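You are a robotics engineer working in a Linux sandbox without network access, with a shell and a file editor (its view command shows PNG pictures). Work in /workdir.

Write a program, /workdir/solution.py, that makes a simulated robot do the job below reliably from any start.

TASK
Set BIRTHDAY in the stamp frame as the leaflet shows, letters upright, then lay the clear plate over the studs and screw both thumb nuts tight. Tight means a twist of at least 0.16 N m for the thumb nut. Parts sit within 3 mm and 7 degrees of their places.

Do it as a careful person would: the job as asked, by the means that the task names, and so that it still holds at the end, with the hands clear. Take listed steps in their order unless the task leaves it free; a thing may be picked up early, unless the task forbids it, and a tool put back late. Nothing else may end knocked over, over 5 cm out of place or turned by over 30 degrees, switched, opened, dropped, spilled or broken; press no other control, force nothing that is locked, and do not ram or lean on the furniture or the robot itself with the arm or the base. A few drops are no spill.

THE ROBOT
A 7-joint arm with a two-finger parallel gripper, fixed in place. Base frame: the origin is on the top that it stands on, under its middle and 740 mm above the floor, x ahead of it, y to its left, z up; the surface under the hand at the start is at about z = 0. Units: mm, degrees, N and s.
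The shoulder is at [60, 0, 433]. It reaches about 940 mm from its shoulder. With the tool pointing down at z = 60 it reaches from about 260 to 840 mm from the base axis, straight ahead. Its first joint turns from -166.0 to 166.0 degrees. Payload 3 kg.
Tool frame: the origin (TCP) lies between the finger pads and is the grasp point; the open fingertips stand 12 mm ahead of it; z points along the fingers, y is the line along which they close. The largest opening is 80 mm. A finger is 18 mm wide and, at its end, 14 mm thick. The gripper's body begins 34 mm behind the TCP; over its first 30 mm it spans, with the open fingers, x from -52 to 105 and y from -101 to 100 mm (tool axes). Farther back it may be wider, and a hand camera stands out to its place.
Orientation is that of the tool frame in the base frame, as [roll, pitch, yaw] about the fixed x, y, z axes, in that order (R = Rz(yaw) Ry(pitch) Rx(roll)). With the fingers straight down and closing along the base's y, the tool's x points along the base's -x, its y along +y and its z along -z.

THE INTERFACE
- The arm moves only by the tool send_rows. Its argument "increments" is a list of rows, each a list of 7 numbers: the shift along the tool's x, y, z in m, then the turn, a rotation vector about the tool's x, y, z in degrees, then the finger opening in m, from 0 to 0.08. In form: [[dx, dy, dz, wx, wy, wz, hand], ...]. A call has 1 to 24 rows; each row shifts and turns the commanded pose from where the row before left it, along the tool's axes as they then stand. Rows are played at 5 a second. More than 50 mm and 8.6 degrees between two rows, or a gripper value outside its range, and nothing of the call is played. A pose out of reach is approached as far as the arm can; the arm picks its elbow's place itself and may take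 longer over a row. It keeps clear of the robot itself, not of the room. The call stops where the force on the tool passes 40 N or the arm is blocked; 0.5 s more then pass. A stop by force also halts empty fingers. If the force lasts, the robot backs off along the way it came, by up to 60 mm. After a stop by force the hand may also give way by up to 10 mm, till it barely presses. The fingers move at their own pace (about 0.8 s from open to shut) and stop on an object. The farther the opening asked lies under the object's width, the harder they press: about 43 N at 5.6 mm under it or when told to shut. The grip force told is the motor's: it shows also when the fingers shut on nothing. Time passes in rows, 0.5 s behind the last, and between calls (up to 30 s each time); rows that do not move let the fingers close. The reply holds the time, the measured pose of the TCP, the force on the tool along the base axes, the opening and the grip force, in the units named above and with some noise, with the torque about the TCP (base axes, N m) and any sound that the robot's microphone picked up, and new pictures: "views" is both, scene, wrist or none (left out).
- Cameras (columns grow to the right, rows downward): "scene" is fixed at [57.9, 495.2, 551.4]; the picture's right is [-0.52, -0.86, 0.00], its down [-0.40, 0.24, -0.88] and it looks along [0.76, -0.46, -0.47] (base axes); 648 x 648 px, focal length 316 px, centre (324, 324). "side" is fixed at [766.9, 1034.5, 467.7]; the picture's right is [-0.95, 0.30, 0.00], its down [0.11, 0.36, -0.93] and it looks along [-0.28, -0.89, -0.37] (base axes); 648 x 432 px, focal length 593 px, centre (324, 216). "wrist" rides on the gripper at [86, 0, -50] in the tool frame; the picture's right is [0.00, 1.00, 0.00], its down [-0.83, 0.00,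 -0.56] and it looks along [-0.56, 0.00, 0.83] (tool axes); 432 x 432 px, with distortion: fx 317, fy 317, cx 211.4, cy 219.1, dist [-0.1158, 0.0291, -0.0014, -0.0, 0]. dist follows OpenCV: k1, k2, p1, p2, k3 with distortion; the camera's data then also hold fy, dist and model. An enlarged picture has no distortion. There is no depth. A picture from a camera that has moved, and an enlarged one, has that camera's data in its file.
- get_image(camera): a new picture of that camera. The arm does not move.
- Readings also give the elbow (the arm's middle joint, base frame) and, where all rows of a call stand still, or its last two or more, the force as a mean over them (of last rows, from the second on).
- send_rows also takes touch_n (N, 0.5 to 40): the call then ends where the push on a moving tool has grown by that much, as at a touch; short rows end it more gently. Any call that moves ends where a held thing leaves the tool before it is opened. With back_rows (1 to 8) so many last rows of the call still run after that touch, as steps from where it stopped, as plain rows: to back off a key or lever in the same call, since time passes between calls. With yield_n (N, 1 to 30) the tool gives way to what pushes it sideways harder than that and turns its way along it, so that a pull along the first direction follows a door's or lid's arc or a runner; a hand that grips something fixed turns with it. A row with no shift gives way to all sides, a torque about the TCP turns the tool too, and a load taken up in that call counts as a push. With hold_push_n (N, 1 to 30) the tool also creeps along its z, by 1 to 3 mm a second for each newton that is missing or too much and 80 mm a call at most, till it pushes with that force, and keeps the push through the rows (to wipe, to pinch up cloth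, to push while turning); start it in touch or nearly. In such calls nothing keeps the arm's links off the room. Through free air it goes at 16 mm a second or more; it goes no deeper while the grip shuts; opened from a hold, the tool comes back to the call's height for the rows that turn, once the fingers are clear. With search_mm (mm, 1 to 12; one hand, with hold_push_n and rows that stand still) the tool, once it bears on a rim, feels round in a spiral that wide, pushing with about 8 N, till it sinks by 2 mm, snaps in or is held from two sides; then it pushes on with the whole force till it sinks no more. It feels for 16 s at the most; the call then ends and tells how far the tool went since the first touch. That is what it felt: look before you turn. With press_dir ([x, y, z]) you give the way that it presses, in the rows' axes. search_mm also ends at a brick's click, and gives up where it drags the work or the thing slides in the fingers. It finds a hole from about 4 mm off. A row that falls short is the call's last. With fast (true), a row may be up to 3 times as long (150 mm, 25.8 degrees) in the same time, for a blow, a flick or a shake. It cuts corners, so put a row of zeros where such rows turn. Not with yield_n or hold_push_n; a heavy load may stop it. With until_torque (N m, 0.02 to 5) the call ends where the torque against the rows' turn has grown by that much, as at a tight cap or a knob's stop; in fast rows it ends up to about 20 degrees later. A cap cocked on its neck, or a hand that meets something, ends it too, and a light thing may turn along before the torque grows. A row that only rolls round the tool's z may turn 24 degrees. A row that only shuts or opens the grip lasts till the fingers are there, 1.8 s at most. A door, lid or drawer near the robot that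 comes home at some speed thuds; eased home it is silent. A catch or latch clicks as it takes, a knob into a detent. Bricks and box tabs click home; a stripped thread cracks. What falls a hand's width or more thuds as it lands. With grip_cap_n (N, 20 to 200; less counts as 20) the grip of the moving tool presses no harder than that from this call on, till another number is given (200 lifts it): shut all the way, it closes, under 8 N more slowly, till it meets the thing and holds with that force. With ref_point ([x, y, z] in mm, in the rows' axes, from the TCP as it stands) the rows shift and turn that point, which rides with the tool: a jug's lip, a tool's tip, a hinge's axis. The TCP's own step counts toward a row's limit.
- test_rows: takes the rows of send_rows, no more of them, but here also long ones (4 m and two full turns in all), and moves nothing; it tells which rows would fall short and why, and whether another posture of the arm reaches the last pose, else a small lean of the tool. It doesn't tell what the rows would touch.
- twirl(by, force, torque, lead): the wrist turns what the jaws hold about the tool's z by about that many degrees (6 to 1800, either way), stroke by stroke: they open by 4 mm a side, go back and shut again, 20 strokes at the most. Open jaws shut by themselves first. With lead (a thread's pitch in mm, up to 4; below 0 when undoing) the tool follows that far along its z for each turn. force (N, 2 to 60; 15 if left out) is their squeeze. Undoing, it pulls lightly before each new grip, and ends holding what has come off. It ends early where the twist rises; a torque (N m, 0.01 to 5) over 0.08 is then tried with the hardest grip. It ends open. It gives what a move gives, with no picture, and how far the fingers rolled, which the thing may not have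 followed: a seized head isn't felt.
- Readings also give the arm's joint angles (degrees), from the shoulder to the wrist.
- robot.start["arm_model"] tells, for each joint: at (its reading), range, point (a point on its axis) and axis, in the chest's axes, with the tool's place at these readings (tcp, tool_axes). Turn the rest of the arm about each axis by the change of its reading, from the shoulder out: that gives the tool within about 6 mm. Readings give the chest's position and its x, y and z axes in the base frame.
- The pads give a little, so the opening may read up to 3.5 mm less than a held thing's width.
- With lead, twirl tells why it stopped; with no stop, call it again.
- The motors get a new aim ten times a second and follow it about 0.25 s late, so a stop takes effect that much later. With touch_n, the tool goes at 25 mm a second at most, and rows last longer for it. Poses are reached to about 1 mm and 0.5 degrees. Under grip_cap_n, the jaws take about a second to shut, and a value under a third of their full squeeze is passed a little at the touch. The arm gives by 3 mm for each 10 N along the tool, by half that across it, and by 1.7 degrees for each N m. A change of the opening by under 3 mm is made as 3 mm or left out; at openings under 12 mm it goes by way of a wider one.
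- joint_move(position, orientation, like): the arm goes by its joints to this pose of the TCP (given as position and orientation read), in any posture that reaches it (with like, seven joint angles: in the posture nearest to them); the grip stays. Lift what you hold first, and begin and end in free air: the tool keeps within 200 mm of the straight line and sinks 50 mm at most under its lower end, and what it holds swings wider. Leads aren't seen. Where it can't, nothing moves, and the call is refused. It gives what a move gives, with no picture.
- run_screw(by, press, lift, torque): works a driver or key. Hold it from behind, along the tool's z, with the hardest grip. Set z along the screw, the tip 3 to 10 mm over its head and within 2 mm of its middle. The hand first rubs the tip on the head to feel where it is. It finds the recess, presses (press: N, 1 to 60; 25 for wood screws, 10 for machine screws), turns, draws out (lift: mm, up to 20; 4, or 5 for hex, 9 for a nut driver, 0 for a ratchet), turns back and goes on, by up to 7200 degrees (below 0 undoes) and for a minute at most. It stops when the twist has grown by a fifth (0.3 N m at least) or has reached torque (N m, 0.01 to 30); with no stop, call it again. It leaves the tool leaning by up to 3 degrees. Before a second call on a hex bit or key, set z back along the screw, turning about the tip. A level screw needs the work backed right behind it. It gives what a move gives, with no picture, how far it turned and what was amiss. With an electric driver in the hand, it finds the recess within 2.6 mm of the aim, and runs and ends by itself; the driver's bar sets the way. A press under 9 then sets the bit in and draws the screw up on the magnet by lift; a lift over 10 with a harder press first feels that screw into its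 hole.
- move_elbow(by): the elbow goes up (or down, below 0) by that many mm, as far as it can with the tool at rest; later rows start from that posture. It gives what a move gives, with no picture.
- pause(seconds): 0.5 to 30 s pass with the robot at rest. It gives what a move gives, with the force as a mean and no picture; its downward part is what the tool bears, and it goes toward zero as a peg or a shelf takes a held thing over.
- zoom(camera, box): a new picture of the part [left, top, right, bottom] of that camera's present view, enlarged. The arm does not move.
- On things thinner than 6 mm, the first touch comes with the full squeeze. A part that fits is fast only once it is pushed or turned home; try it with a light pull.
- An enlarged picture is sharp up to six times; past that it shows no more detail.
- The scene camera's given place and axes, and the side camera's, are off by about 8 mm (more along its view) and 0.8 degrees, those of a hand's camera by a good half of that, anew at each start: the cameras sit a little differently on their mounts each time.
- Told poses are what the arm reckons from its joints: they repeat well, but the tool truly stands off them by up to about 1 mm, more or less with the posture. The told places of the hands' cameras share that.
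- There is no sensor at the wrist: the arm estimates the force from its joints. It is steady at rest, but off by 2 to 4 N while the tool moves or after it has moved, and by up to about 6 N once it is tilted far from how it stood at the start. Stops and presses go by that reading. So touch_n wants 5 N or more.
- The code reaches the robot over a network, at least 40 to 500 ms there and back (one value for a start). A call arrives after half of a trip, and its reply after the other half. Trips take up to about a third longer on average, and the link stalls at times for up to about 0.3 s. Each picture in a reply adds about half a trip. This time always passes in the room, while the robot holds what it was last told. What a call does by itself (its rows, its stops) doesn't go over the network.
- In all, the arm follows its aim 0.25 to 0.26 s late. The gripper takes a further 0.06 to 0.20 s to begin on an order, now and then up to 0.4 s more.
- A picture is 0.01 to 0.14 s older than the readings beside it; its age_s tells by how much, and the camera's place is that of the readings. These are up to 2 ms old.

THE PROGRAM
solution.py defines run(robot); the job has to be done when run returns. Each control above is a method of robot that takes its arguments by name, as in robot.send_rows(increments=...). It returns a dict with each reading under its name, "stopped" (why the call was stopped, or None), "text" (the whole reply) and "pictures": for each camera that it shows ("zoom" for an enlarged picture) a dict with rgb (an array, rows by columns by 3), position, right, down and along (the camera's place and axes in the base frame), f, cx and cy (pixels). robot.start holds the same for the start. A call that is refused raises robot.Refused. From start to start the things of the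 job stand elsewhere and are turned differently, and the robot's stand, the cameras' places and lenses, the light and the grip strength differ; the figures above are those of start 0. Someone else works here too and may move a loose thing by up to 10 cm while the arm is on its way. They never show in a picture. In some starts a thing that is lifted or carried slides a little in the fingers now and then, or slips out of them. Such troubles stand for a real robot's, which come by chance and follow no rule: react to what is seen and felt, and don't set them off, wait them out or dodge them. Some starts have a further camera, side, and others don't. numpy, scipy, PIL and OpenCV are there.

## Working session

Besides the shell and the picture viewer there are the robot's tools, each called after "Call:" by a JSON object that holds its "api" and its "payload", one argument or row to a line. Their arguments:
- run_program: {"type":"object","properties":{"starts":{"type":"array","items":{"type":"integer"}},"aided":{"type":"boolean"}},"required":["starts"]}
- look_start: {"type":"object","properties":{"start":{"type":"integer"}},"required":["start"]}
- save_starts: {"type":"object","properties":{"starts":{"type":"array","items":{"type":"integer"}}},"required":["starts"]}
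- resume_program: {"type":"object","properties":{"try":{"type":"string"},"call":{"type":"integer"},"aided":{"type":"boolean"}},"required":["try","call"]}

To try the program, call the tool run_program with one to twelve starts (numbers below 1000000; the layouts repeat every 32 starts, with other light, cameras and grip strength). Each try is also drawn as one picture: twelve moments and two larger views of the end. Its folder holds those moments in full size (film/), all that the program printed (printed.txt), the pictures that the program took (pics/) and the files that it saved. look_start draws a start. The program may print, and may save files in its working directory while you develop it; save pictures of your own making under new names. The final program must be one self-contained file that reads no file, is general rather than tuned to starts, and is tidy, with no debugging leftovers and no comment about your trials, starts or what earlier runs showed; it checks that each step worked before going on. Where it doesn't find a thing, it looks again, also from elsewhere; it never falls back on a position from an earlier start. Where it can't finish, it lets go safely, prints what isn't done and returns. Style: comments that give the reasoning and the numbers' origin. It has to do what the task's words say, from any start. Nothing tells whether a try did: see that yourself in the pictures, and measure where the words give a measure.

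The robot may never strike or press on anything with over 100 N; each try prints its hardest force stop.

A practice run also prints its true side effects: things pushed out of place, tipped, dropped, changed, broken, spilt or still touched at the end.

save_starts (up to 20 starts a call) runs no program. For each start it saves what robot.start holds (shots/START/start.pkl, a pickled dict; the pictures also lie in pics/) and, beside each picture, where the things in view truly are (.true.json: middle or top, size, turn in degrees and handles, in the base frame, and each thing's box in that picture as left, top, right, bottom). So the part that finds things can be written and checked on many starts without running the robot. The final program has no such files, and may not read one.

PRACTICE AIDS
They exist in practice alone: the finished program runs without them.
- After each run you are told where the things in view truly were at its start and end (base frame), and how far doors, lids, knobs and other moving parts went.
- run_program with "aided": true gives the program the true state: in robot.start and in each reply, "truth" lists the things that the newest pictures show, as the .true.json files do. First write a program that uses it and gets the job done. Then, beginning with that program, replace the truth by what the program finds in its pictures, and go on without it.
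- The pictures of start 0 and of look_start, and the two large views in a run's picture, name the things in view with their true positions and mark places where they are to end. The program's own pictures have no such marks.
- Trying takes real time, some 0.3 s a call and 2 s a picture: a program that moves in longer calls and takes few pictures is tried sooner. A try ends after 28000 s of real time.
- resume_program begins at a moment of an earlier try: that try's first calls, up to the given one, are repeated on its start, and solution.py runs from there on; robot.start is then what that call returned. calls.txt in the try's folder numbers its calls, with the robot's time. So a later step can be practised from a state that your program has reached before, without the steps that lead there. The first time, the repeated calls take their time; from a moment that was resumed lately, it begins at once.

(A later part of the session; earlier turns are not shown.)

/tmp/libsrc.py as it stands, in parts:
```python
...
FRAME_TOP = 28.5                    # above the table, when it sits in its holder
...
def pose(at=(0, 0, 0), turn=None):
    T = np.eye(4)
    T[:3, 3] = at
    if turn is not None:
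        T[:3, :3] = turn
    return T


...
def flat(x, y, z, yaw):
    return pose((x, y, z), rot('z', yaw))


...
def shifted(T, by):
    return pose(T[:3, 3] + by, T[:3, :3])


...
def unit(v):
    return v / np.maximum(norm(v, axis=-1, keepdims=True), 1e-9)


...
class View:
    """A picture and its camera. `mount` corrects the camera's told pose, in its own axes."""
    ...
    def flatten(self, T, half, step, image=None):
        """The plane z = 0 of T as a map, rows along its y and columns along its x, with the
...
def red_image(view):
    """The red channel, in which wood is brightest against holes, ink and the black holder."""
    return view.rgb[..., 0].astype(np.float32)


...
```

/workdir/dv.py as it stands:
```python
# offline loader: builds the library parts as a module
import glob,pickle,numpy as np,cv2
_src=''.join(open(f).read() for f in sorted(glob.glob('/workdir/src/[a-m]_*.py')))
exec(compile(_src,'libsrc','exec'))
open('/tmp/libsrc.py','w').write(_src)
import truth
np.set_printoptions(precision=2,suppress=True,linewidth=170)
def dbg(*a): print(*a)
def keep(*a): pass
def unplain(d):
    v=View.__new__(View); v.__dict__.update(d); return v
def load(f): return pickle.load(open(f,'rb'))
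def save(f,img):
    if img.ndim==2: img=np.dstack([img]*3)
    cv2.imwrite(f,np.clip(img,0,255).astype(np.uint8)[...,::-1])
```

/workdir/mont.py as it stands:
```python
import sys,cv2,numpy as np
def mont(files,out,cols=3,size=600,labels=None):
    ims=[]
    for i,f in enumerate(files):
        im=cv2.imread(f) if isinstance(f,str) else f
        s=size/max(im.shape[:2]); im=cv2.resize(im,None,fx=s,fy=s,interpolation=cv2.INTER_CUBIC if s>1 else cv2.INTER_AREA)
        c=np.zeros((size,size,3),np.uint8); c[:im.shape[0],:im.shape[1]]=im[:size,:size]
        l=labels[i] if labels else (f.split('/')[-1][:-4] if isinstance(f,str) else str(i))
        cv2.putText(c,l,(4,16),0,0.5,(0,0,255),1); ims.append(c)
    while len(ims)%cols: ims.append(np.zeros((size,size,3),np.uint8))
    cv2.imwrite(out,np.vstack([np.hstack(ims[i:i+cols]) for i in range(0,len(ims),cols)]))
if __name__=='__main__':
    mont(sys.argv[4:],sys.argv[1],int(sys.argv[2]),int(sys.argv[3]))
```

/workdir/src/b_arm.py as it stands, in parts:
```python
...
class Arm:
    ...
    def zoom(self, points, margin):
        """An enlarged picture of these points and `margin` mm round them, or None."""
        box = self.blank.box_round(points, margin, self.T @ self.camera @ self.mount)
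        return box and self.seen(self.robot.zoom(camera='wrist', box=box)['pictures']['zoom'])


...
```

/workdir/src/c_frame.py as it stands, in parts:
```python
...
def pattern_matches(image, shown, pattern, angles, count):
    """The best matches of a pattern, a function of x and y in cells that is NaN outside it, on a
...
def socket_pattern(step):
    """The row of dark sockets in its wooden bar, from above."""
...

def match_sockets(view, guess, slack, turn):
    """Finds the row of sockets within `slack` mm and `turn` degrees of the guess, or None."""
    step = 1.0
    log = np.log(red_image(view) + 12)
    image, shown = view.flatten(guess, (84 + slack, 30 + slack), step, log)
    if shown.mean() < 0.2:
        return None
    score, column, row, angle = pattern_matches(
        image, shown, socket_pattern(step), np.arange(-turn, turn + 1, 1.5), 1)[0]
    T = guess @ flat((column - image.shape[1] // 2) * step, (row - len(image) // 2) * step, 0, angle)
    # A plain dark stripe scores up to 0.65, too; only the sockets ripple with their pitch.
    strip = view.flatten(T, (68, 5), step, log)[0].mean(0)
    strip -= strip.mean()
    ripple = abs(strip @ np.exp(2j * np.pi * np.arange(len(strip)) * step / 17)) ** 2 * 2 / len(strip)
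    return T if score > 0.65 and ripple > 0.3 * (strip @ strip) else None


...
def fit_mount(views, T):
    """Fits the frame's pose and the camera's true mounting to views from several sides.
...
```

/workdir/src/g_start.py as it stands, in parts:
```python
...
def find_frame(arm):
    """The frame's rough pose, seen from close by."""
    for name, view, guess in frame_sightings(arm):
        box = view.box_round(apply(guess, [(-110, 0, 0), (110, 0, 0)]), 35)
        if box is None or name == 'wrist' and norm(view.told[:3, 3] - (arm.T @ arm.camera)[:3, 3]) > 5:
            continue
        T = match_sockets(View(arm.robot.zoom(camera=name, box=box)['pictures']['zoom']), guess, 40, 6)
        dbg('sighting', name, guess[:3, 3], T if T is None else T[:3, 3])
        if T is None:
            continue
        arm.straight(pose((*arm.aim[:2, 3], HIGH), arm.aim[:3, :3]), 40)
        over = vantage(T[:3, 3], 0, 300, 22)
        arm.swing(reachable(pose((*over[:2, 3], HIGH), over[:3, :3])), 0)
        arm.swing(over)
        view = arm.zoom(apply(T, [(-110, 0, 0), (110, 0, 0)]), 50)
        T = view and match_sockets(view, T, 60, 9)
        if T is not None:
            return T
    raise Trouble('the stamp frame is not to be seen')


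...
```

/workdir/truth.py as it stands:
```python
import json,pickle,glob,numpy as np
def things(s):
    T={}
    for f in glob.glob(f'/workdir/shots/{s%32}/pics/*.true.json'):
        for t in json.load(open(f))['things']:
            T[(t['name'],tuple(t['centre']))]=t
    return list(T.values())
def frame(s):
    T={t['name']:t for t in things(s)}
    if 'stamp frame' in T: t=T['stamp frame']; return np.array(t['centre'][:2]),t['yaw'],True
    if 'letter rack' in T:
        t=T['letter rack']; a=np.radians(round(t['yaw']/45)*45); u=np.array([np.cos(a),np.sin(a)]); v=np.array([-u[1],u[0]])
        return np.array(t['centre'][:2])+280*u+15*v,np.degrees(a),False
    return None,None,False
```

Call:
{"api": "run_program", "payload": {
  "starts": [2,7,19,21,11,23,6,13,25,26,28,9],
  "aided": true
}}

```text
start 2: the program ran to its end; ended at 76 s after 56 calls; force stops 0; side effects: none; picture: runs/013_start2/film.png
truly, at the start (base frame, mm): teal letter peg middle [126.0, 404.0, 17.0], turned -120.0 degrees; red letter peg middle [35.0, 476.0, 17.0], turned 39.0 degrees; pink letter peg middle [5.0, 634.0, 17.0], turned 36.0 degrees; green letter peg middle [76.0, 686.0, 17.0], turned 122.0 degrees; purple letter peg middle [281.0, 701.0, 17.0], turned -38.0 degrees; yellow letter peg middle [257.0, 600.0, 17.0], turned 178.0 degrees; orange letter peg middle [96.0, 338.0, 17.0], turned 120.0 degrees; blue letter peg middle [124.0, 474.0, 10.0], turned 2.0 degrees; clear clamp plate middle [319.0, 506.0, 21.0], turned -90.0 degrees; thumb nut middle [310.0, 211.0, 7.0], turned -46.0 degrees; thumb nut middle [285.0, 508.0, 16.0], turned -79.0 degrees; birthday stamp leaflet middle [481.0, 369.0, 133.0], turned -90.0 degrees; clamp board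 middle [319.0, 451.0, 9.0], turned -90.0 degrees; stamp frame middle [205.0, 323.0, 34.0], turned -90.0 degrees
truly, at the end (base frame, mm): teal letter peg middle [126.0, 404.0, 17.0], turned -120.0 degrees; red letter peg middle [35.0, 476.0, 17.0], turned 39.0 degrees; pink letter peg middle [5.0, 634.0, 17.0], turned 36.0 degrees; green letter peg middle [76.0, 686.0, 17.0], turned 122.0 degrees; purple letter peg middle [281.0, 701.0, 17.0], turned -38.0 degrees; yellow letter peg middle [257.0, 600.0, 17.0], turned 178.0 degrees; orange letter peg middle [96.0, 338.0, 17.0], turned 120.0 degrees; blue letter peg middle [124.0, 474.0, 10.0], turned 2.0 degrees; clear clamp plate middle [319.0, 506.0, 21.0], turned -90.0 degrees; thumb nut middle [310.0, 211.0, 7.0], turned -46.0 degrees; thumb nut middle [285.0, 508.0, 16.0], turned -79.0 degrees; clamp board middle [319.0, 451.0, 9.0], turned -90.0 degrees; grey letter peg middle [223.0, 603.0, 23.0], turned -90.0 degrees; letter rack middle [190.0, 603.0, 9.0], turned -90.0 degrees; brown letter peg middle [157.0, 643.0, 23.0], turned -90.0 degrees; stamp frame middle [205.0, 323.0, 34.0], turned -90.0 degrees

start 7: the program ran to its end; ended at 69 s after 55 calls; force stops 0; side effects: none; picture: runs/013_start7/film.png
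truly, at the start (base frame, mm): teal letter peg middle [646.0, 443.0, 17.0], turned -68.0 degrees; red letter peg middle [573.0, 432.0, 17.0], turned -71.0 degrees; pink letter peg middle [822.0, 153.0, 17.0], turned 156.0 degrees; green letter peg middle [787.0, 315.0, 17.0], turned -86.0 degrees; purple letter peg middle [409.0, 222.0, 17.0], turned 75.0 degrees; yellow letter peg middle [489.0, 255.0, 10.0], turned 97.0 degrees; orange letter peg middle [756.0, 288.0, 17.0], turned -155.0 degrees; blue letter peg middle [524.0, 411.0, 17.0], turned -9.0 degrees; clear clamp plate middle [669.0, 119.0, 21.0], turned -136.0 degrees; thumb nut middle [548.0, 105.0, 7.0], turned -119.0 degrees; thumb nut middle [438.0, -81.0, 7.0], turned -25.0 degrees; grey letter peg middle [654.0, 268.0, 23.0], turned -135.0 degrees; brown letter peg middle [636.0, 343.0, 23.0], turned -135.0 degrees; letter rack middle [631.0, 292.0, 9.0], turned -135.0 degrees; stamp frame middle [444.0, 83.0, 34.0], turned -135.0 degrees; clamp board middle [629.0, 81.0, 9.0], turned -136.0 degrees
truly, at the end (base frame, mm): teal letter peg middle [646.0, 443.0, 17.0], turned -68.0 degrees; red letter peg middle [573.0, 432.0, 17.0], turned -71.0 degrees; pink letter peg middle [822.0, 153.0, 17.0], turned 156.0 degrees; green letter peg middle [787.0, 315.0, 17.0], turned -86.0 degrees; purple letter peg middle [409.0, 222.0, 17.0], turned 75.0 degrees; yellow letter peg middle [489.0, 255.0, 10.0], turned 97.0 degrees; orange letter peg middle [756.0, 288.0, 17.0], turned -155.0 degrees; blue letter peg middle [524.0, 411.0, 17.0], turned -9.0 degrees; clear clamp plate middle [669.0, 119.0, 21.0], turned -136.0 degrees; thumb nut middle [548.0, 105.0, 7.0], turned -119.0 degrees; thumb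 nut middle [438.0, -81.0, 7.0], turned -25.0 degrees; stamp frame middle [444.0, 83.0, 34.0], turned -135.0 degrees; green brush head middle [320.0, -225.0, 34.0], turned 45.0 degrees; birthday stamp leaflet middle [662.0, -120.0, 133.0], turned -137.0 degrees; red brush head middle [286.0, -258.0, 34.0], turned 45.0 degrees; brush stand middle [203.0, -157.0, 20.0], turned -135.0 degrees

start 19: the program ran to its end; ended at 93 s after 53 calls; force stops 0; side effects: none; picture: runs/013_start19/film.png
truly, at the start (base frame, mm): teal letter peg middle [454.0, -83.0, 17.0], turned 56.0 degrees; red letter peg middle [442.0, -10.0, 17.0], turned -121.0 degrees; pink letter peg middle [415.0, 226.0, 17.0], turned -33.0 degrees; green letter peg middle [458.0, -128.0, 17.0], turned 33.0 degrees; purple letter peg middle [625.0, 80.0, 8.0], turned -2.0 degrees; yellow letter peg middle [643.0, 25.0, 17.0], turned 50.0 degrees; orange letter peg middle [367.0, 209.0, 17.0], turned -103.0 degrees; blue letter peg middle [500.0, -73.0, 17.0], turned 49.0 degrees; clear clamp plate middle [580.0, 242.0, 21.0], turned -2.0 degrees; thumb nut middle [567.0, -87.0, 7.0], turned -173.0 degrees; thumb nut middle [722.0, 175.0, 7.0], turned -31.0 degrees; brown letter peg middle [457.0, 57.0, 23.0], turned 0.0 degrees; letter rack middle [497.0, 90.0, 9.0], turned 0.0 degrees; grey letter peg middle [497.0, 123.0, 23.0], turned 0.0 degrees
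truly, at the end (base frame, mm): teal letter peg middle [454.0, -83.0, 17.0], turned 56.0 degrees; red letter peg middle [442.0, -10.0, 17.0], turned -121.0 degrees; pink letter peg middle [415.0, 226.0, 17.0], turned -33.0 degrees; green letter peg middle [458.0, -128.0, 17.0], turned 33.0 degrees; purple letter peg middle [625.0, 80.0, 8.0], turned -2.0 degrees; yellow letter peg middle [643.0, 25.0, 17.0], turned 50.0 degrees; orange letter peg middle [367.0, 209.0, 17.0], turned -103.0 degrees; blue letter peg middle [500.0, -73.0, 17.0], turned 49.0 degrees; clear clamp plate middle [580.0, 242.0, 21.0], turned -2.0 degrees; thumb nut middle [567.0, -87.0, 7.0], turned -173.0 degrees; thumb nut middle [722.0, 175.0, 7.0], turned -31.0 degrees; stamp frame middle [778.0, 105.0, 34.0], turned 0.0 degrees; clamp board middle [635.0, 240.0, 9.0], turned -2.0 degrees; birthday stamp leaflet middle [619.0, 410.0, 133.0], turned 1.0 degrees; grey letter peg middle [497.0, 123.0, 23.0], turned 0.0 degrees; letter rack middle [497.0, 90.0, 9.0], turned 0.0 degrees

start 21: the program ran to its end; ended at 73 s after 55 calls; force stops 0; side effects: none; picture: runs/013_start21/film.png
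truly, at the start (base frame, mm): teal letter peg middle [682.0, 303.0, 17.0], turned -11.0 degrees; red letter peg middle [560.0, 210.0, 10.0], turned 17.0 degrees; pink letter peg middle [587.0, 565.0, 17.0], turned -166.0 degrees; green letter peg middle [507.0, 506.0, 17.0], turned 176.0 degrees; purple letter peg middle [543.0, 413.0, 17.0], turned 65.0 degrees; yellow letter peg middle [759.0, 435.0, 17.0], turned -57.0 degrees; orange letter peg middle [363.0, 294.0, 17.0], turned -3.0 degrees; blue letter peg middle [470.0, 309.0, 17.0], turned 176.0 degrees; clear clamp plate middle [682.0, 195.0, 21.0], turned -134.0 degrees; thumb nut middle [776.0, 337.0, 7.0], turned 51.0 degrees; thumb nut middle [428.0, -66.0, 7.0], turned 102.0 degrees; green brush head middle [320.0, -154.0, 34.0], turned 45.0 degrees; red brush head middle [286.0, -187.0, 34.0], turned 45.0 degrees; water brush leaflet middle [354.0, -379.0, 133.0], turned -135.0 degrees; blue brush head middle [253.0, -221.0, 34.0], turned 45.0 degrees; brush stand middle [203.0, -87.0, 20.0], turned -135.0 degrees
truly, at the end (base frame, mm): teal letter peg middle [682.0, 303.0, 17.0], turned -11.0 degrees; red letter peg middle [560.0, 210.0, 10.0], turned 17.0 degrees; pink letter peg middle [587.0, 565.0, 17.0], turned -166.0 degrees; green letter peg middle [507.0, 506.0, 17.0], turned 176.0 degrees; purple letter peg middle [543.0, 413.0, 17.0], turned 65.0 degrees; yellow letter peg middle [759.0, 435.0, 17.0], turned -57.0 degrees; orange letter peg middle [363.0, 294.0, 17.0], turned -3.0 degrees; blue letter peg middle [470.0, 309.0, 17.0], turned 176.0 degrees; clear clamp plate middle [682.0, 195.0, 21.0], turned -134.0 degrees; thumb nut middle [776.0, 337.0, 7.0], turned 51.0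 degrees; thumb nut middle [428.0, -66.0, 7.0], turned 102.0 degrees; green brush head middle [320.0, -154.0, 34.0], turned 45.0 degrees; red brush head middle [286.0, -187.0, 34.0], turned 45.0 degrees; stamp frame middle [444.0, 154.0, 34.0], turned -135.0 degrees; brush stand middle [203.0, -87.0, 20.0], turned -135.0 degrees; blue brush head middle [253.0, -221.0, 34.0], turned 45.0 degrees

start 11: the program ran to its end; ended at 63 s after 50 calls; force stops 0; side effects: none; picture: runs/013_start11/film.png
truly, at the start (base frame, mm): teal letter peg middle [250.0, 108.0, 17.0], turned 122.0 degrees; red letter peg middle [252.0, 16.0, 17.0], turned -116.0 degrees; pink letter peg middle [443.0, -14.0, 17.0], turned 0.0 degrees; green letter peg middle [660.0, -55.0, 17.0], turned -110.0 degrees; purple letter peg middle [346.0, -4.0, 17.0], turned 40.0 degrees; yellow letter peg middle [584.0, -71.0, 17.0], turned 63.0 degrees; orange letter peg middle [281.0, 180.0, 17.0], turned 73.0 degrees; blue letter peg middle [529.0, 19.0, 17.0], turned -28.0 degrees; clear clamp plate middle [493.0, 230.0, 21.0], turned 0.0 degrees; thumb nut middle [381.0, 280.0, 10.0], turned 64.0 degrees; thumb nut middle [716.0, 167.0, 7.0], turned -129.0 degrees; grey letter peg middle [398.0, 123.0, 23.0], turned 0.0 degrees; birthday stamp leaflet middle [560.0, 416.0, 133.0], turned -3.0 degrees; clamp board middle [548.0, 230.0, 9.0], turned 0.0 degrees; letter rack middle [398.0, 90.0, 9.0], turned 0.0 degrees; brown letter peg middle [358.0, 57.0, 23.0], turned 0.0 degrees
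truly, at the end (base frame, mm): teal letter peg middle [250.0, 108.0, 17.0], turned 122.0 degrees; red letter peg middle [252.0, 16.0, 17.0], turned -116.0 degrees; pink letter peg middle [443.0, -14.0, 17.0], turned 0.0 degrees; green letter peg middle [660.0, -55.0, 17.0], turned -110.0 degrees; purple letter peg middle [346.0, -4.0, 17.0], turned 40.0 degrees; yellow letter peg middle [584.0, -71.0, 17.0], turned 63.0 degrees; orange letter peg middle [281.0, 180.0, 17.0], turned 73.0 degrees; blue letter peg middle [529.0, 19.0, 17.0], turned -28.0 degrees; clear clamp plate middle [493.0, 230.0, 21.0], turned 0.0 degrees; thumb nut middle [381.0, 280.0, 10.0], turned 64.0 degrees; thumb nut middle [716.0, 167.0, 7.0], turned -129.0 degrees; stamp frame middle [678.0, 105.0, 34.0], turned 0.0 degrees; clamp board middle [548.0, 230.0, 9.0], turned 0.0 degrees; birthday stamp leaflet middle [560.0, 416.0, 133.0], turned -3.0 degrees; green brush head middle [983.0, 235.0, 34.0], turned 180.0 degrees; grey letter peg middle [398.0, 123.0, 23.0], turned 0.0 degrees

start 23: the program ran to its end; ended at 63 s after 50 calls; force stops 0; side effects: none; picture: runs/013_start23/film.png
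truly, at the start (base frame, mm): teal letter peg middle [609.0, -133.0, 17.0], turned 79.0 degrees; red letter peg middle [476.0, -96.0, 17.0], turned -176.0 degrees; pink letter peg middle [837.0, 47.0, 17.0], turned -111.0 degrees; green letter peg middle [826.0, -37.0, 17.0], turned 83.0 degrees; purple letter peg middle [336.0, 207.0, 17.0], turned 57.0 degrees; yellow letter peg middle [436.0, 267.0, 17.0], turned -16.0 degrees; orange letter peg middle [401.0, 258.0, 17.0], turned 171.0 degrees; blue letter peg middle [631.0, 157.0, 17.0], turned -45.0 degrees; clear clamp plate middle [593.0, 230.0, 21.0], turned 0.0 degrees; thumb nut middle [712.0, -19.0, 7.0], turned -87.0 degrees; thumb nut middle [780.0, 275.0, 11.0], turned 120.0 degrees; birthday stamp leaflet middle [709.0, 400.0, 133.0], turned 1.0 degrees; grey letter peg middle [498.0, 123.0, 23.0], turned 0.0 degrees; clamp board middle [648.0, 230.0, 9.0], turned 0.0 degrees; letter rack middle [498.0, 90.0, 9.0], turned 0.0 degrees; brown letter peg middle [458.0, 57.0, 23.0], turned 0.0 degrees
truly, at the end (base frame, mm): teal letter peg middle [609.0, -133.0, 17.0], turned 79.0 degrees; red letter peg middle [476.0, -96.0, 17.0], turned -176.0 degrees; pink letter peg middle [837.0, 47.0, 17.0], turned -111.0 degrees; green letter peg middle [826.0, -37.0, 17.0], turned 83.0 degrees; purple letter peg middle [336.0, 207.0, 17.0], turned 57.0 degrees; yellow letter peg middle [436.0, 267.0, 17.0], turned -16.0 degrees; orange letter peg middle [401.0, 258.0, 17.0], turned 171.0 degrees; blue letter peg middle [631.0, 157.0, 17.0], turned -45.0 degrees; clear clamp plate middle [593.0, 230.0, 21.0], turned 0.0 degrees; thumb nut middle [712.0, -19.0, 7.0], turned -87.0 degrees; thumb nut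 middle [780.0, 275.0, 11.0], turned 120.0 degrees; birthday stamp leaflet middle [709.0, 400.0, 133.0], turned 1.0 degrees; clamp board middle [648.0, 230.0, 9.0], turned 0.0 degrees; stamp frame middle [778.0, 105.0, 34.0], turned 0.0 degrees; grey letter peg middle [498.0, 123.0, 23.0], turned 0.0 degrees; letter rack middle [498.0, 90.0, 9.0], turned 0.0 degrees

start 6: the program ran to its end; ended at 59 s after 48 calls; force stops 0; side effects: none; picture: runs/013_start6/film.png
truly, at the start (base frame, mm): teal letter peg middle [164.0, 436.0, 17.0], turned -144.0 degrees; red letter peg middle [538.0, 389.0, 17.0], turned 52.0 degrees; pink letter peg middle [399.0, 311.0, 17.0], turned -148.0 degrees; green letter peg middle [205.0, 376.0, 17.0], turned 6.0 degrees; purple letter peg middle [556.0, 487.0, 17.0], turned -87.0 degrees; yellow letter peg middle [234.0, 315.0, 17.0], turned 86.0 degrees; orange letter peg middle [519.0, 436.0, 17.0], turned -60.0 degrees; blue letter peg middle [463.0, 316.0, 17.0], turned -14.0 degrees; clear clamp plate middle [327.0, 582.0, 21.0], turned 45.0 degrees; thumb nut middle [460.0, 631.0, 7.0], turned -167.0 degrees; thumb nut middle [287.0, 612.0, 7.0], turned 110.0 degrees; brown letter peg middle [354.0, 364.0, 23.0], turned 45.0 degrees; letter rack middle [359.0, 415.0, 9.0], turned 45.0 degrees; grey letter peg middle [336.0, 439.0, 23.0], turned 45.0 degrees; stamp frame middle [546.0, 624.0, 34.0], turned 45.0 degrees; clamp board middle [366.0, 620.0, 9.0], turned 45.0 degrees
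truly, at the end (base frame, mm): teal letter peg middle [164.0, 436.0, 17.0], turned -144.0 degrees; red letter peg middle [538.0, 389.0, 17.0], turned 52.0 degrees; pink letter peg middle [399.0, 311.0, 17.0], turned -148.0 degrees; green letter peg middle [205.0, 376.0, 17.0], turned 6.0 degrees; purple letter peg middle [556.0, 487.0, 17.0], turned -87.0 degrees; yellow letter peg middle [234.0, 315.0, 17.0], turned 86.0 degrees; orange letter peg middle [519.0, 436.0, 17.0], turned -60.0 degrees; blue letter peg middle [463.0, 316.0, 17.0], turned -14.0 degrees; clear clamp plate middle [327.0, 582.0, 21.0], turned 45.0 degrees; thumb nut middle [460.0, 631.0, 7.0], turned -167.0 degrees; thumb nut middle [287.0, 612.0, 7.0], turned 110.0 degrees; birthday stamp leaflet middle [230.0, 744.0, 133.0], turned 44.0 degrees; clamp board middle [366.0, 620.0, 9.0], turned 45.0 degrees; grey letter peg middle [336.0, 439.0, 23.0], turned 45.0 degrees; letter rack middle [359.0, 415.0, 9.0], turned 45.0 degrees; brown letter peg middle [354.0, 364.0, 23.0], turned 45.0 degrees

start 13: the program ran to its end; ended at 71 s after 49 calls; force stops 0; side effects: none; picture: runs/013_start13/film.png
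truly, at the start (base frame, mm): teal letter peg middle [221.0, 411.0, 17.0], turned -124.0 degrees; red letter peg middle [487.0, 214.0, 17.0], turned -23.0 degrees; pink letter peg middle [542.0, 570.0, 17.0], turned -75.0 degrees; green letter peg middle [251.0, 326.0, 17.0], turned 1.0 degrees; purple letter peg middle [520.0, 95.0, 17.0], turned -151.0 degrees; yellow letter peg middle [607.0, 278.0, 17.0], turned 154.0 degrees; orange letter peg middle [478.0, 494.0, 17.0], turned -55.0 degrees; blue letter peg middle [661.0, 295.0, 17.0], turned 7.0 degrees; clear clamp plate middle [413.0, 546.0, 21.0], turned 44.0 degrees; thumb nut middle [516.0, 533.0, 7.0], turned 111.0 degrees; thumb nut middle [642.0, 397.0, 7.0], turned 68.0 degrees; brown letter peg middle [425.0, 293.0, 23.0], turned 45.0 degrees; letter rack middle [430.0, 345.0, 9.0], turned 45.0 degrees; grey letter peg middle [406.0, 368.0, 23.0], turned 45.0 degrees
truly, at the end (base frame, mm): teal letter peg middle [221.0, 411.0, 17.0], turned -124.0 degrees; red letter peg middle [487.0, 214.0, 17.0], turned -23.0 degrees; pink letter peg middle [542.0, 570.0, 17.0], turned -75.0 degrees; green letter peg middle [251.0, 326.0, 17.0], turned 1.0 degrees; purple letter peg middle [520.0, 95.0, 17.0], turned -151.0 degrees; yellow letter peg middle [607.0, 278.0, 17.0], turned 154.0 degrees; orange letter peg middle [478.0, 494.0, 17.0], turned -55.0 degrees; blue letter peg middle [661.0, 295.0, 17.0], turned 7.0 degrees; clear clamp plate middle [413.0, 546.0, 21.0], turned 44.0 degrees; thumb nut middle [516.0, 533.0, 7.0], turned 111.0 degrees; thumb nut middle [642.0, 397.0, 7.0], turned 68.0 degrees; stamp frame middle [617.0, 553.0, 34.0], turned 45.0 degrees; letter rack middle [430.0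, 345.0, 9.0], turned 45.0 degrees; grey letter peg middle [406.0, 368.0, 23.0], turned 45.0 degrees; brown letter peg middle [425.0, 293.0, 23.0], turned 45.0 degrees; clamp board middle [453.0, 584.0, 9.0], turned 44.0 degrees

start 25: the program ran to its end; ended at 77 s after 48 calls; force stops 0; side effects: none; picture: runs/013_start25/film.png
truly, at the start (base frame, mm): teal letter peg middle [382.0, 232.0, 17.0], turned 122.0 degrees; red letter peg middle [418.0, 194.0, 17.0], turned -87.0 degrees; pink letter peg middle [509.0, 343.0, 17.0], turned 97.0 degrees; green letter peg middle [487.0, 447.0, 17.0], turned -177.0 degrees; purple letter peg middle [472.0, 319.0, 17.0], turned 149.0 degrees; yellow letter peg middle [51.0, 367.0, 17.0], turned -111.0 degrees; orange letter peg middle [554.0, 307.0, 17.0], turned -3.0 degrees; blue letter peg middle [516.0, 699.0, 17.0], turned -70.0 degrees; clear clamp plate middle [265.0, 488.0, 21.0], turned 49.0 degrees; thumb nut middle [161.0, 357.0, 7.0], turned 90.0 degrees; thumb nut middle [375.0, 562.0, 16.0], turned -16.0 degrees; grey letter peg middle [265.0, 368.0, 23.0], turned 45.0 degrees; letter rack middle [288.0, 345.0, 9.0], turned 45.0 degrees; brown letter peg middle [283.0, 293.0, 23.0], turned 45.0 degrees; clamp board middle [301.0, 530.0, 9.0], turned 49.0 degrees; birthday stamp leaflet middle [213.0, 700.0, 133.0], turned 43.0 degrees
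truly, at the end (base frame, mm): teal letter peg middle [382.0, 232.0, 17.0], turned 122.0 degrees; red letter peg middle [418.0, 194.0, 17.0], turned -87.0 degrees; pink letter peg middle [509.0, 343.0, 17.0], turned 97.0 degrees; green letter peg middle [487.0, 447.0, 17.0], turned -177.0 degrees; purple letter peg middle [472.0, 319.0, 17.0], turned 149.0 degrees; yellow letter peg middle [51.0, 367.0, 17.0], turned -111.0 degrees; orange letter peg middle [554.0, 307.0, 17.0], turned -3.0 degrees; blue letter peg middle [516.0, 699.0, 17.0], turned -70.0 degrees; clear clamp plate middle [265.0, 488.0, 21.0], turned 49.0 degrees; thumb nut middle [161.0, 357.0, 7.0], turned 90.0 degrees; thumb nut middle [375.0, 562.0, 16.0], turned -16.0 degrees; stamp frame middle [475.0, 553.0, 34.0], turned 45.0 degrees; clamp board middle [301.0, 530.0, 9.0], turned 49.0 degrees; birthday stamp leaflet middle [213.0, 700.0, 133.0], turned 43.0 degrees; grey letter peg middle [265.0, 368.0, 23.0], turned 45.0 degrees; letter rack middle [288.0, 345.0, 9.0], turned 45.0 degrees

start 26: the program ran to its end; ended at 84 s after 51 calls; force stops 0; side effects: none; picture: runs/013_start26/film.png
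truly, at the start (base frame, mm): teal letter peg middle [357.0, 719.0, 17.0], turned 87.0 degrees; red letter peg middle [40.0, 578.0, 17.0], turned -87.0 degrees; pink letter peg middle [267.0, 687.0, 17.0], turned -11.0 degrees; green letter peg middle [242.0, 773.0, 17.0], turned -86.0 degrees; purple letter peg middle [240.0, 645.0, 17.0], turned -116.0 degrees; yellow letter peg middle [64.0, 324.0, 17.0], turned -99.0 degrees; orange letter peg middle [277.0, 286.0, 17.0], turned 146.0 degrees; blue letter peg middle [426.0, 757.0, 17.0], turned 107.0 degrees; clear clamp plate middle [330.0, 558.0, 21.0], turned -90.0 degrees; thumb nut middle [395.0, 466.0, 7.0], turned 171.0 degrees; thumb nut middle [274.0, 228.0, 7.0], turned 36.0 degrees; stamp frame middle [205.0, 373.0, 34.0], turned -90.0 degrees; green brush head middle [335.0, 67.0, 34.0], turned 90.0 degrees; birthday stamp leaflet middle [521.0, 470.0, 133.0], turned -90.0 degrees; red brush head middle [335.0, 20.0, 34.0], turned 90.0 degrees; brush stand middle [205.0, 33.0, 20.0], turned -90.0 degrees
truly, at the end (base frame, mm): teal letter peg middle [357.0, 719.0, 17.0], turned 87.0 degrees; red letter peg middle [40.0, 578.0, 17.0], turned -87.0 degrees; pink letter peg middle [267.0, 687.0, 17.0], turned -11.0 degrees; green letter peg middle [242.0, 773.0, 17.0], turned -86.0 degrees; purple letter peg middle [240.0, 645.0, 17.0], turned -116.0 degrees; yellow letter peg middle [64.0, 324.0, 17.0], turned -99.0 degrees; orange letter peg middle [277.0, 286.0, 17.0], turned 146.0 degrees; blue letter peg middle [426.0, 757.0, 17.0], turned 107.0 degrees; clear clamp plate middle [330.0, 558.0, 21.0], turned -90.0 degrees; thumb nut middle [395.0, 466.0, 7.0], turned 171.0 degrees; thumb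 nut middle [274.0, 228.0, 7.0], turned 36.0 degrees; stamp frame middle [205.0, 373.0, 34.0], turned -90.0 degrees; green brush head middle [335.0, 67.0, 34.0], turned 90.0 degrees; red brush head middle [335.0, 20.0, 34.0], turned 90.0 degrees; brush stand middle [205.0, 33.0, 20.0], turned -90.0 degrees; blue brush head middle [335.0, -27.0, 34.0], turned 90.0 degrees

start 28: the program ran to its end; ended at 75 s after 48 calls; force stops 0; side effects: none; picture: runs/013_start28/film.png
truly, at the start (base frame, mm): teal letter peg middle [434.0, -47.0, 17.0], turned -31.0 degrees; red letter peg middle [492.0, -41.0, 17.0], turned -169.0 degrees; pink letter peg middle [351.0, 167.0, 17.0], turned 83.0 degrees; green letter peg middle [462.0, -123.0, 17.0], turned 59.0 degrees; purple letter peg middle [624.0, -69.0, 17.0], turned 111.0 degrees; yellow letter peg middle [435.0, 236.0, 17.0], turned -145.0 degrees; orange letter peg middle [557.0, 165.0, 17.0], turned 107.0 degrees; blue letter peg middle [873.0, 208.0, 17.0], turned -70.0 degrees; clear clamp plate middle [593.0, 230.0, 21.0], turned 0.0 degrees; thumb nut middle [777.0, 213.0, 16.0], turned -114.0 degrees; thumb nut middle [693.0, 29.0, 7.0], turned -179.0 degrees; birthday stamp leaflet middle [582.0, 384.0, 133.0], turned 1.0 degrees; grey letter peg middle [497.0, 123.0, 23.0], turned 0.0 degrees; brown letter peg middle [457.0, 57.0, 23.0], turned 0.0 degrees; letter rack middle [497.0, 90.0, 9.0], turned 0.0 degrees; clamp board middle [648.0, 230.0, 9.0], turned 0.0 degrees
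truly, at the end (base frame, mm): teal letter peg middle [434.0, -47.0, 17.0], turned -31.0 degrees; red letter peg middle [492.0, -41.0, 17.0], turned -169.0 degrees; pink letter peg middle [351.0, 167.0, 17.0], turned 83.0 degrees; green letter peg middle [462.0, -123.0, 17.0], turned 59.0 degrees; purple letter peg middle [624.0, -69.0, 17.0], turned 111.0 degrees; yellow letter peg middle [435.0, 236.0, 17.0], turned -145.0 degrees; orange letter peg middle [557.0, 165.0, 17.0], turned 107.0 degrees; blue letter peg middle [873.0, 208.0, 17.0], turned -70.0 degrees; clear clamp plate middle [593.0, 230.0, 21.0], turned 0.0 degrees; thumb nut middle [777.0, 213.0, 16.0], turned -114.0 degrees; thumb nut middle [693.0, 29.0, 7.0], turned -179.0 degrees; stamp frame middle [778.0, 105.0, 34.0], turned 0.0 degrees; letter rack middle [497.0, 90.0, 9.0], turned 0.0 degrees; grey letter peg middle [497.0, 123.0, 23.0], turned 0.0 degrees; clamp board middle [648.0, 230.0, 9.0], turned 0.0 degrees; brown letter peg middle [457.0, 57.0, 23.0], turned 0.0 degrees

start 9: the program ran to its end; ended at 38 s after 18 calls; force stops 0; side effects: none; picture: runs/013_start9/film.png
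truly, at the start (base frame, mm): teal letter peg middle [135.0, 438.0, 17.0], turned -59.0 degrees; red letter peg middle [58.0, 619.0, 17.0], turned 126.0 degrees; pink letter peg middle [364.0, 728.0, 17.0], turned 103.0 degrees; green letter peg middle [257.0, 425.0, 17.0], turned 127.0 degrees; purple letter peg middle [222.0, 779.0, 17.0], turned -67.0 degrees; yellow letter peg middle [-18.0, 734.0, 17.0], turned 31.0 degrees; orange letter peg middle [264.0, 566.0, 17.0], turned 145.0 degrees; blue letter peg middle [31.0, 734.0, 17.0], turned 162.0 degrees; clear clamp plate middle [330.0, 558.0, 21.0], turned -90.0 degrees; thumb nut middle [51.0, 493.0, 7.0], turned 146.0 degrees; thumb nut middle [278.0, 255.0, 7.0], turned -74.0 degrees; stamp frame middle [205.0, 373.0, 34.0], turned -90.0 degrees
truly, at the end (base frame, mm): teal letter peg middle [135.0, 438.0, 17.0], turned -59.0 degrees; red letter peg middle [58.0, 619.0, 17.0], turned 126.0 degrees; pink letter peg middle [364.0, 728.0, 17.0], turned 103.0 degrees; green letter peg middle [257.0, 425.0, 17.0], turned 127.0 degrees; purple letter peg middle [222.0, 779.0, 17.0], turned -67.0 degrees; yellow letter peg middle [-18.0, 734.0, 17.0], turned 31.0 degrees; orange letter peg middle [264.0, 566.0, 17.0], turned 145.0 degrees; blue letter peg middle [31.0, 734.0, 17.0], turned 162.0 degrees; clear clamp plate middle [330.0, 558.0, 21.0], turned -90.0 degrees; thumb nut middle [51.0, 493.0, 7.0], turned 146.0 degrees; thumb nut middle [278.0, 255.0, 7.0], turned -74.0 degrees; stamp frame middle [205.0, 373.0, 34.0], turned -90.0 degrees; clamp board middle [330.0, 503.0, 9.0], turned -90.0 degrees; birthday stamp leaflet middle [527.0, 485.0, 133.0], turned -90.0 degrees; green brush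 head middle [335.0, 67.0, 34.0], turned 90.0 degrees; grey letter peg middle [223.0, 653.0, 23.0], turned -90.0 degrees
ck (most recent call last):
  File "solution.py", line 680, in _dev
    try: f(Spy(robot))
         ~^^^^^^^^^^^^
  File "solution.py", line 692, in job
    frame=calibrate(arm,find_frame(arm)); dbg('yaw',yaw_of(frame))
  File "solution.py", line 646, in calibrate
    raise Trouble('the sockets showed in only %d of 6 views' % len(views))
<run_path>.Trouble: the sockets showed in only 3 of 6 views
```

```bash
cd /workdir; for s in 2 7 19 21 11 23 6 13 25 26 28 9; do echo -n "$s "; grep FRAME runs/013_start$s/log.txt | cut -c1-150; grep -c -E 'move_|joint' runs/013_start$s/log.txt; grep -E 'reach|stop|block' runs/013_start$s/log.txt | grep -v move_ | cut -c1-250; done; grep sight runs/013_start9/log.txt; python3 mont.py pics/a.jpg 4 400 runs/013_start9/pics/*zoom.png
```

```text
2 FRAME [205.49 322.44  28.44] 89.74807549954346 mount [ 1.82 -1.56  9.49] [-0.16 -0.23  0.86] miss 0.09055057887368141 5
4
7 FRAME [443.91  83.06  28.5 ] 45.11705747451984 mount [ 2.91 -0.98  0.53] [ 0.18  0.18 -0.23] miss 0.060280143290807844 6
3
19 FRAME [777.37 104.86  28.5 ] -0.21126796939348064 mount [-5.07 -2.7  -1.4 ] [-0.64  0.3   0.31] miss 0.09128142992797006 6
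1
21 FRAME [443.55 155.1   28.5 ] 45.39107459596416 mount [ 0.43 -1.26  4.24] [ 0.06 -0.07 -0.49] miss 0.07208223021885696 6
3
11 FRAME [677.34 104.22  28.5 ] 0.09103195018166174 mount [ 4.7  -1.07  1.81] [-0.42 -0.16 -0.29] miss 0.06914597565327545 6
0
23 FRAME [777.02 105.69  28.5 ] -0.09931680890111405 mount [ 1.76 -2.82  4.98] [-0.19  0.06 -0.44] miss 0.07850108081861763 6
0
6 FRAME [546.34 623.54  28.45] 44.79688277116796 mount [ 7.94 -1.29 -5.95] [-0.31 -0.6   0.28] miss 0.16021781194401885 6
0
13 FRAME [617.51 552.25  28.48] 44.61824154212196 mount [-3.82  0.73  8.29] [ 0.13 -0.29  0.48] miss 0.07593329243793326 5
1
25 FRAME [474.94 553.23  28.5 ] 44.940948057470344 mount [ 0.08 -1.23 -3.65] [ 0.05  0.39 -0.16] miss 0.05188008970275185 6
0
26 FRAME [205.51 371.81  28.5 ] 90.18547948631019 mount [-3.49 -0.59 -7.9 ] [0.1  0.11 0.21] miss 0.0839593725328332 6
3
28 FRAME [776.93 105.45  28.5 ] -0.04133044651339365 mount [ 3.4   2.49 -9.09] [-0.01 -0.21  0.44] miss 0.10734038670516352 4
0
9 1
sighting scene [208.  374.   28.5] [209.   374.03  28.5 ]
```

View /workdir/pics/a.jpg

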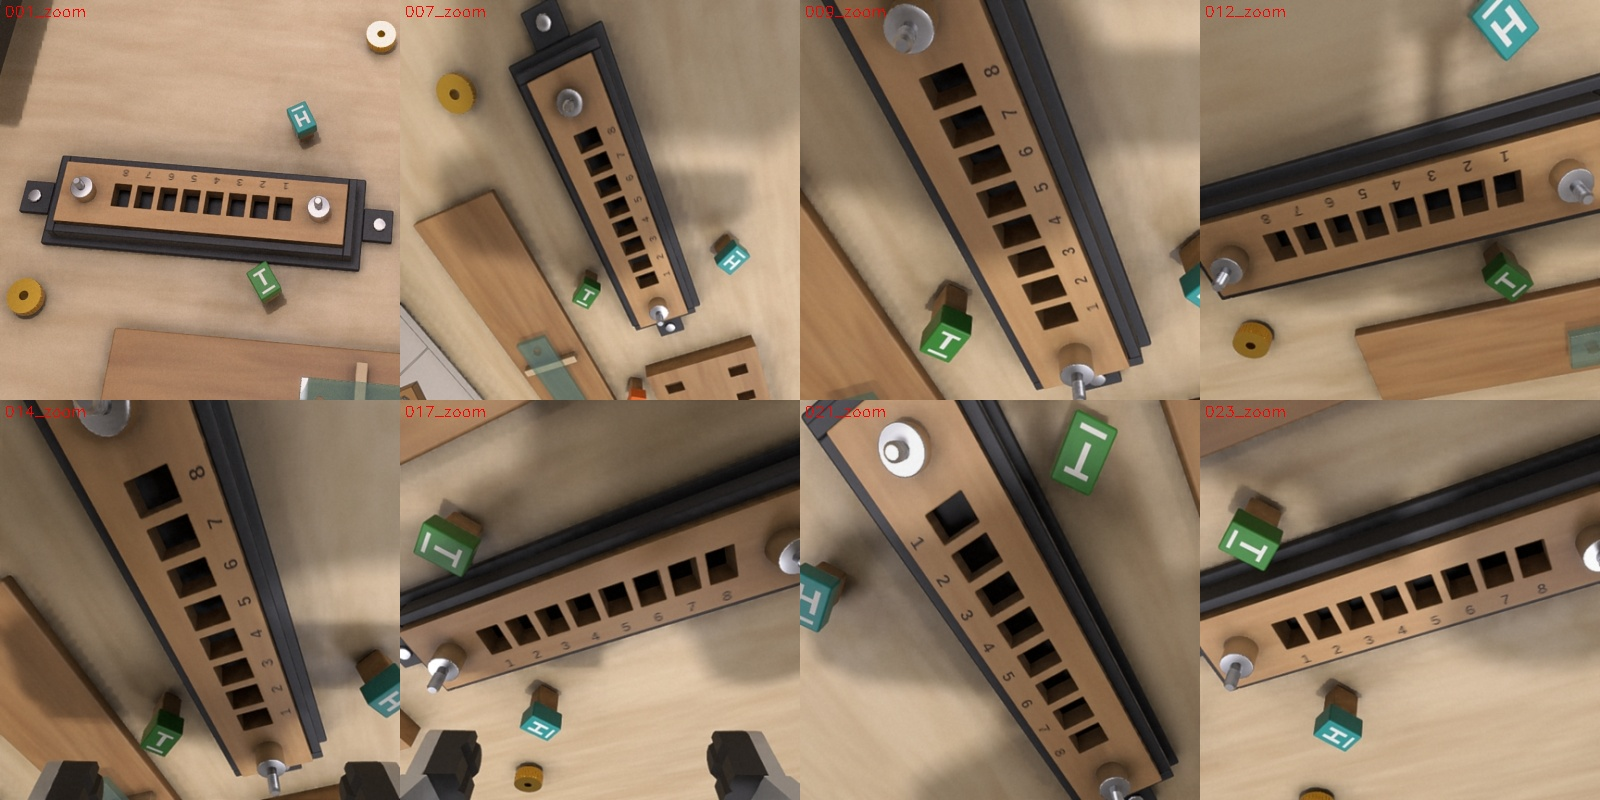

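```bash
cd /workdir && python3 - <<'E'
p='src/c_frame.py'; s=open(p).read()
a=s.index('def match_sockets'); b=s.index('    # A plain dark stripe')
s=s[:a]+'''def match_sockets(view, guess, slack, turn):
    """Finds the row of sockets within `slack` mm and `turn` degrees of the guess, or None."""
    step = 1.0
    log = np.log(red_image(view) + 12)
    matches = []
    # A camera's told place may be 15 mm off along its view, which changes the row's seen length.
    for farther in (-14, -7, 0, 7, 14):
        level = shifted(guess, farther * unit(guess[:3, 3] - view.eye))
        image, shown = view.flatten(level, (84 + slack, 30 + slack), step, log)
        if shown.mean() < 0.2:
            return None
        score, column, row, angle = pattern_matches(
            image, shown, socket_pattern(step), np.arange(-turn, turn + 1, 1.5), 1)[0]
        matches.append((score, level @ flat((column - image.shape[1] // 2) * step, (row - len(image) // 2) * step, 0, angle)))
    score, T = max(matches, key=lambda match: match[0])
'''+s[b:]
open(p,'w').write(s)
p='src/g_start.py'; s=open(p).read()
s=s.replace('''        if T is not None:
            return T
''','''        if T is not None:
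            return pose((*T[:2, 3], FRAME_TOP), T[:3, :3])
''')
open(p,'w').write(s)
E
cat >> dv.py <<'E'
import json
def picfile(f):
    d=json.load(open(f[:-4]+'.json')); d['rgb']=cv2.imread(f)[...,::-1].copy(); return d
def surveys():
    out={}
    for f in sorted(glob.glob('/workdir/runs/01[1-9]_start*/survey.pkl')): out[int(f.split('start')[1].split('/')[0])]=f[:-10]
    return out
E
cat > /tmp/t.py <<'E'
import sys,time; sys.path.insert(0,'/workdir')
from dv import *
F=flat(205,373,28.5,90); V=[]
for f in sorted(glob.glob('runs/013_start9/pics/*zoom.png'))[2:]:
    v=View(picfile(f)); t=time.time(); m=match_sockets(v,F,14,3); print(None if m is None else m[:3,3],round(time.time()-t,2)); V.append((v,m))
fr,mo,miss=fit_mount(V,F); print(fr[:3,3],mo[:3,3],miss)
rows={}
for s,d in surveys().items():
    S,frame,mount=load(d+'survey.pkl')
    for _,_,Z in S:
        for t,z in Z:
            v=unplain(z); c=np.array(t['centre'])
            if 'nut' in t['name'] or t['tilt']: continue
            im,_=v.flatten(flat(c[0],c[1],c[2]+16.3,t['yaw']),(13,15),0.25)
            rows.setdefault(t['name'],[]).append(im[::-1])
W=max(len(r) for r in rows.values())
save('pics/a.jpg',np.vstack([np.hstack(r+[r[0]*0]*(W-len(r))) for r in rows.values()]))
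E
python3 /tmp/t.py
```

```text
[205.05 383.29  16.95] 0.24
[213.85 373.07  15.93] 0.23
[204.4  381.06  22.36] 0.27
[193.57 374.06  16.24] 0.25
[202.87 365.79  21.95] 0.24
[194.54 373.64  16.95] 0.25
[204.1 373.2  28.5] [ -1.45  -3.42 -11.77] 0.0901404693840909
```

View /workdir/pics/a.jpg

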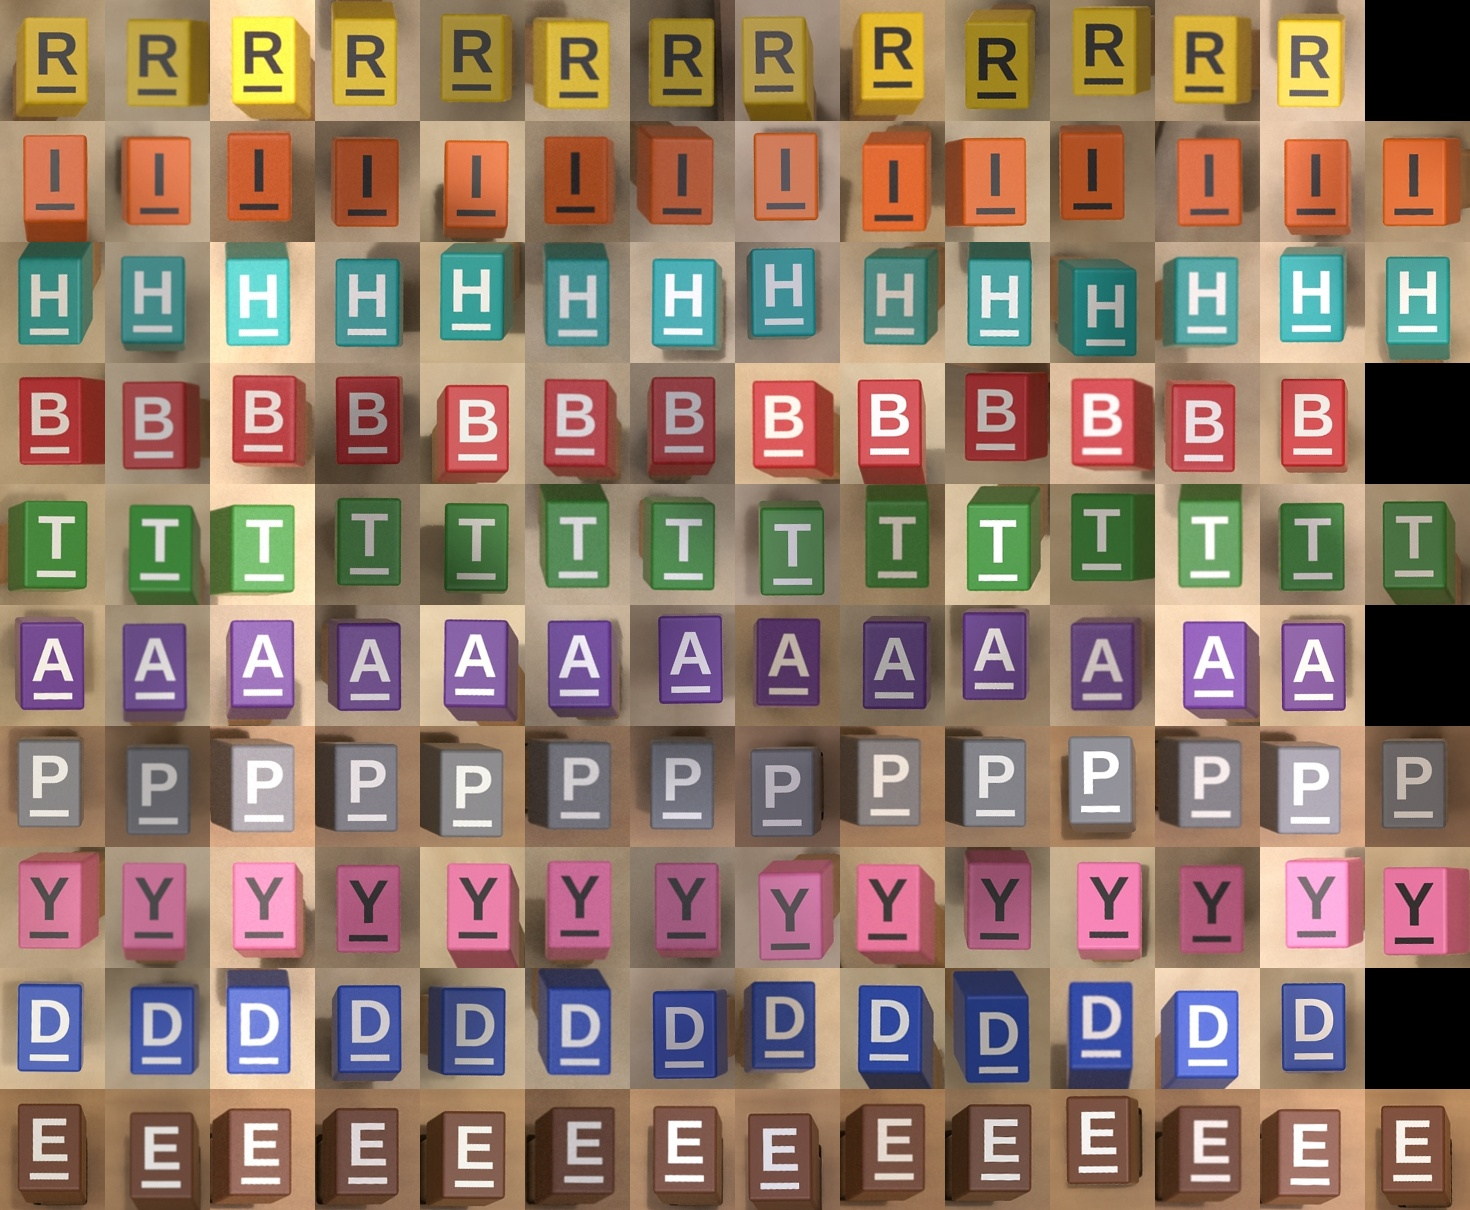

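```bash
cd /workdir && cat > /tmp/t.py <<'E'
import sys,time; sys.path.insert(0,'/workdir')
from dv import *
P=[];N=[];PL=[]
def cell(z,txt,n=200):
    im=cv2.resize(z['rgb'],(n,n),interpolation=cv2.INTER_AREA); cv2.putText(im,txt,(2,12),0,0.45,(0,0,255),1); return im
for s,d in surveys().items():
    S,frame,mount=load(d+'survey.pkl')
    for _,_,Z in S:
        for t,z in Z:
            if t['tilt']: P.append(cell(z,f"{s} {t['tilt']}"))
    for t,vs in load(d+'close.pkl'):
        for z in vs:
            (P if t['tilt'] else PL if 'plate' in t['name'] else N).append(cell(z,f"{s} {t['tilt']} z{t['centre'][2]}",300 if 'plate' in t['name'] else 200))
def grid(r,c): r=r+[r[0]*0]*(-len(r)%c); return np.vstack([np.hstack(r[i:i+c]) for i in range(0,len(r),c)])
save('pics/a.jpg',np.vstack([grid(P,9),grid(N,9)])); save('pics/b.jpg',grid(PL,5))
E
python3 /tmp/t.py
```

```text
(no output)
```

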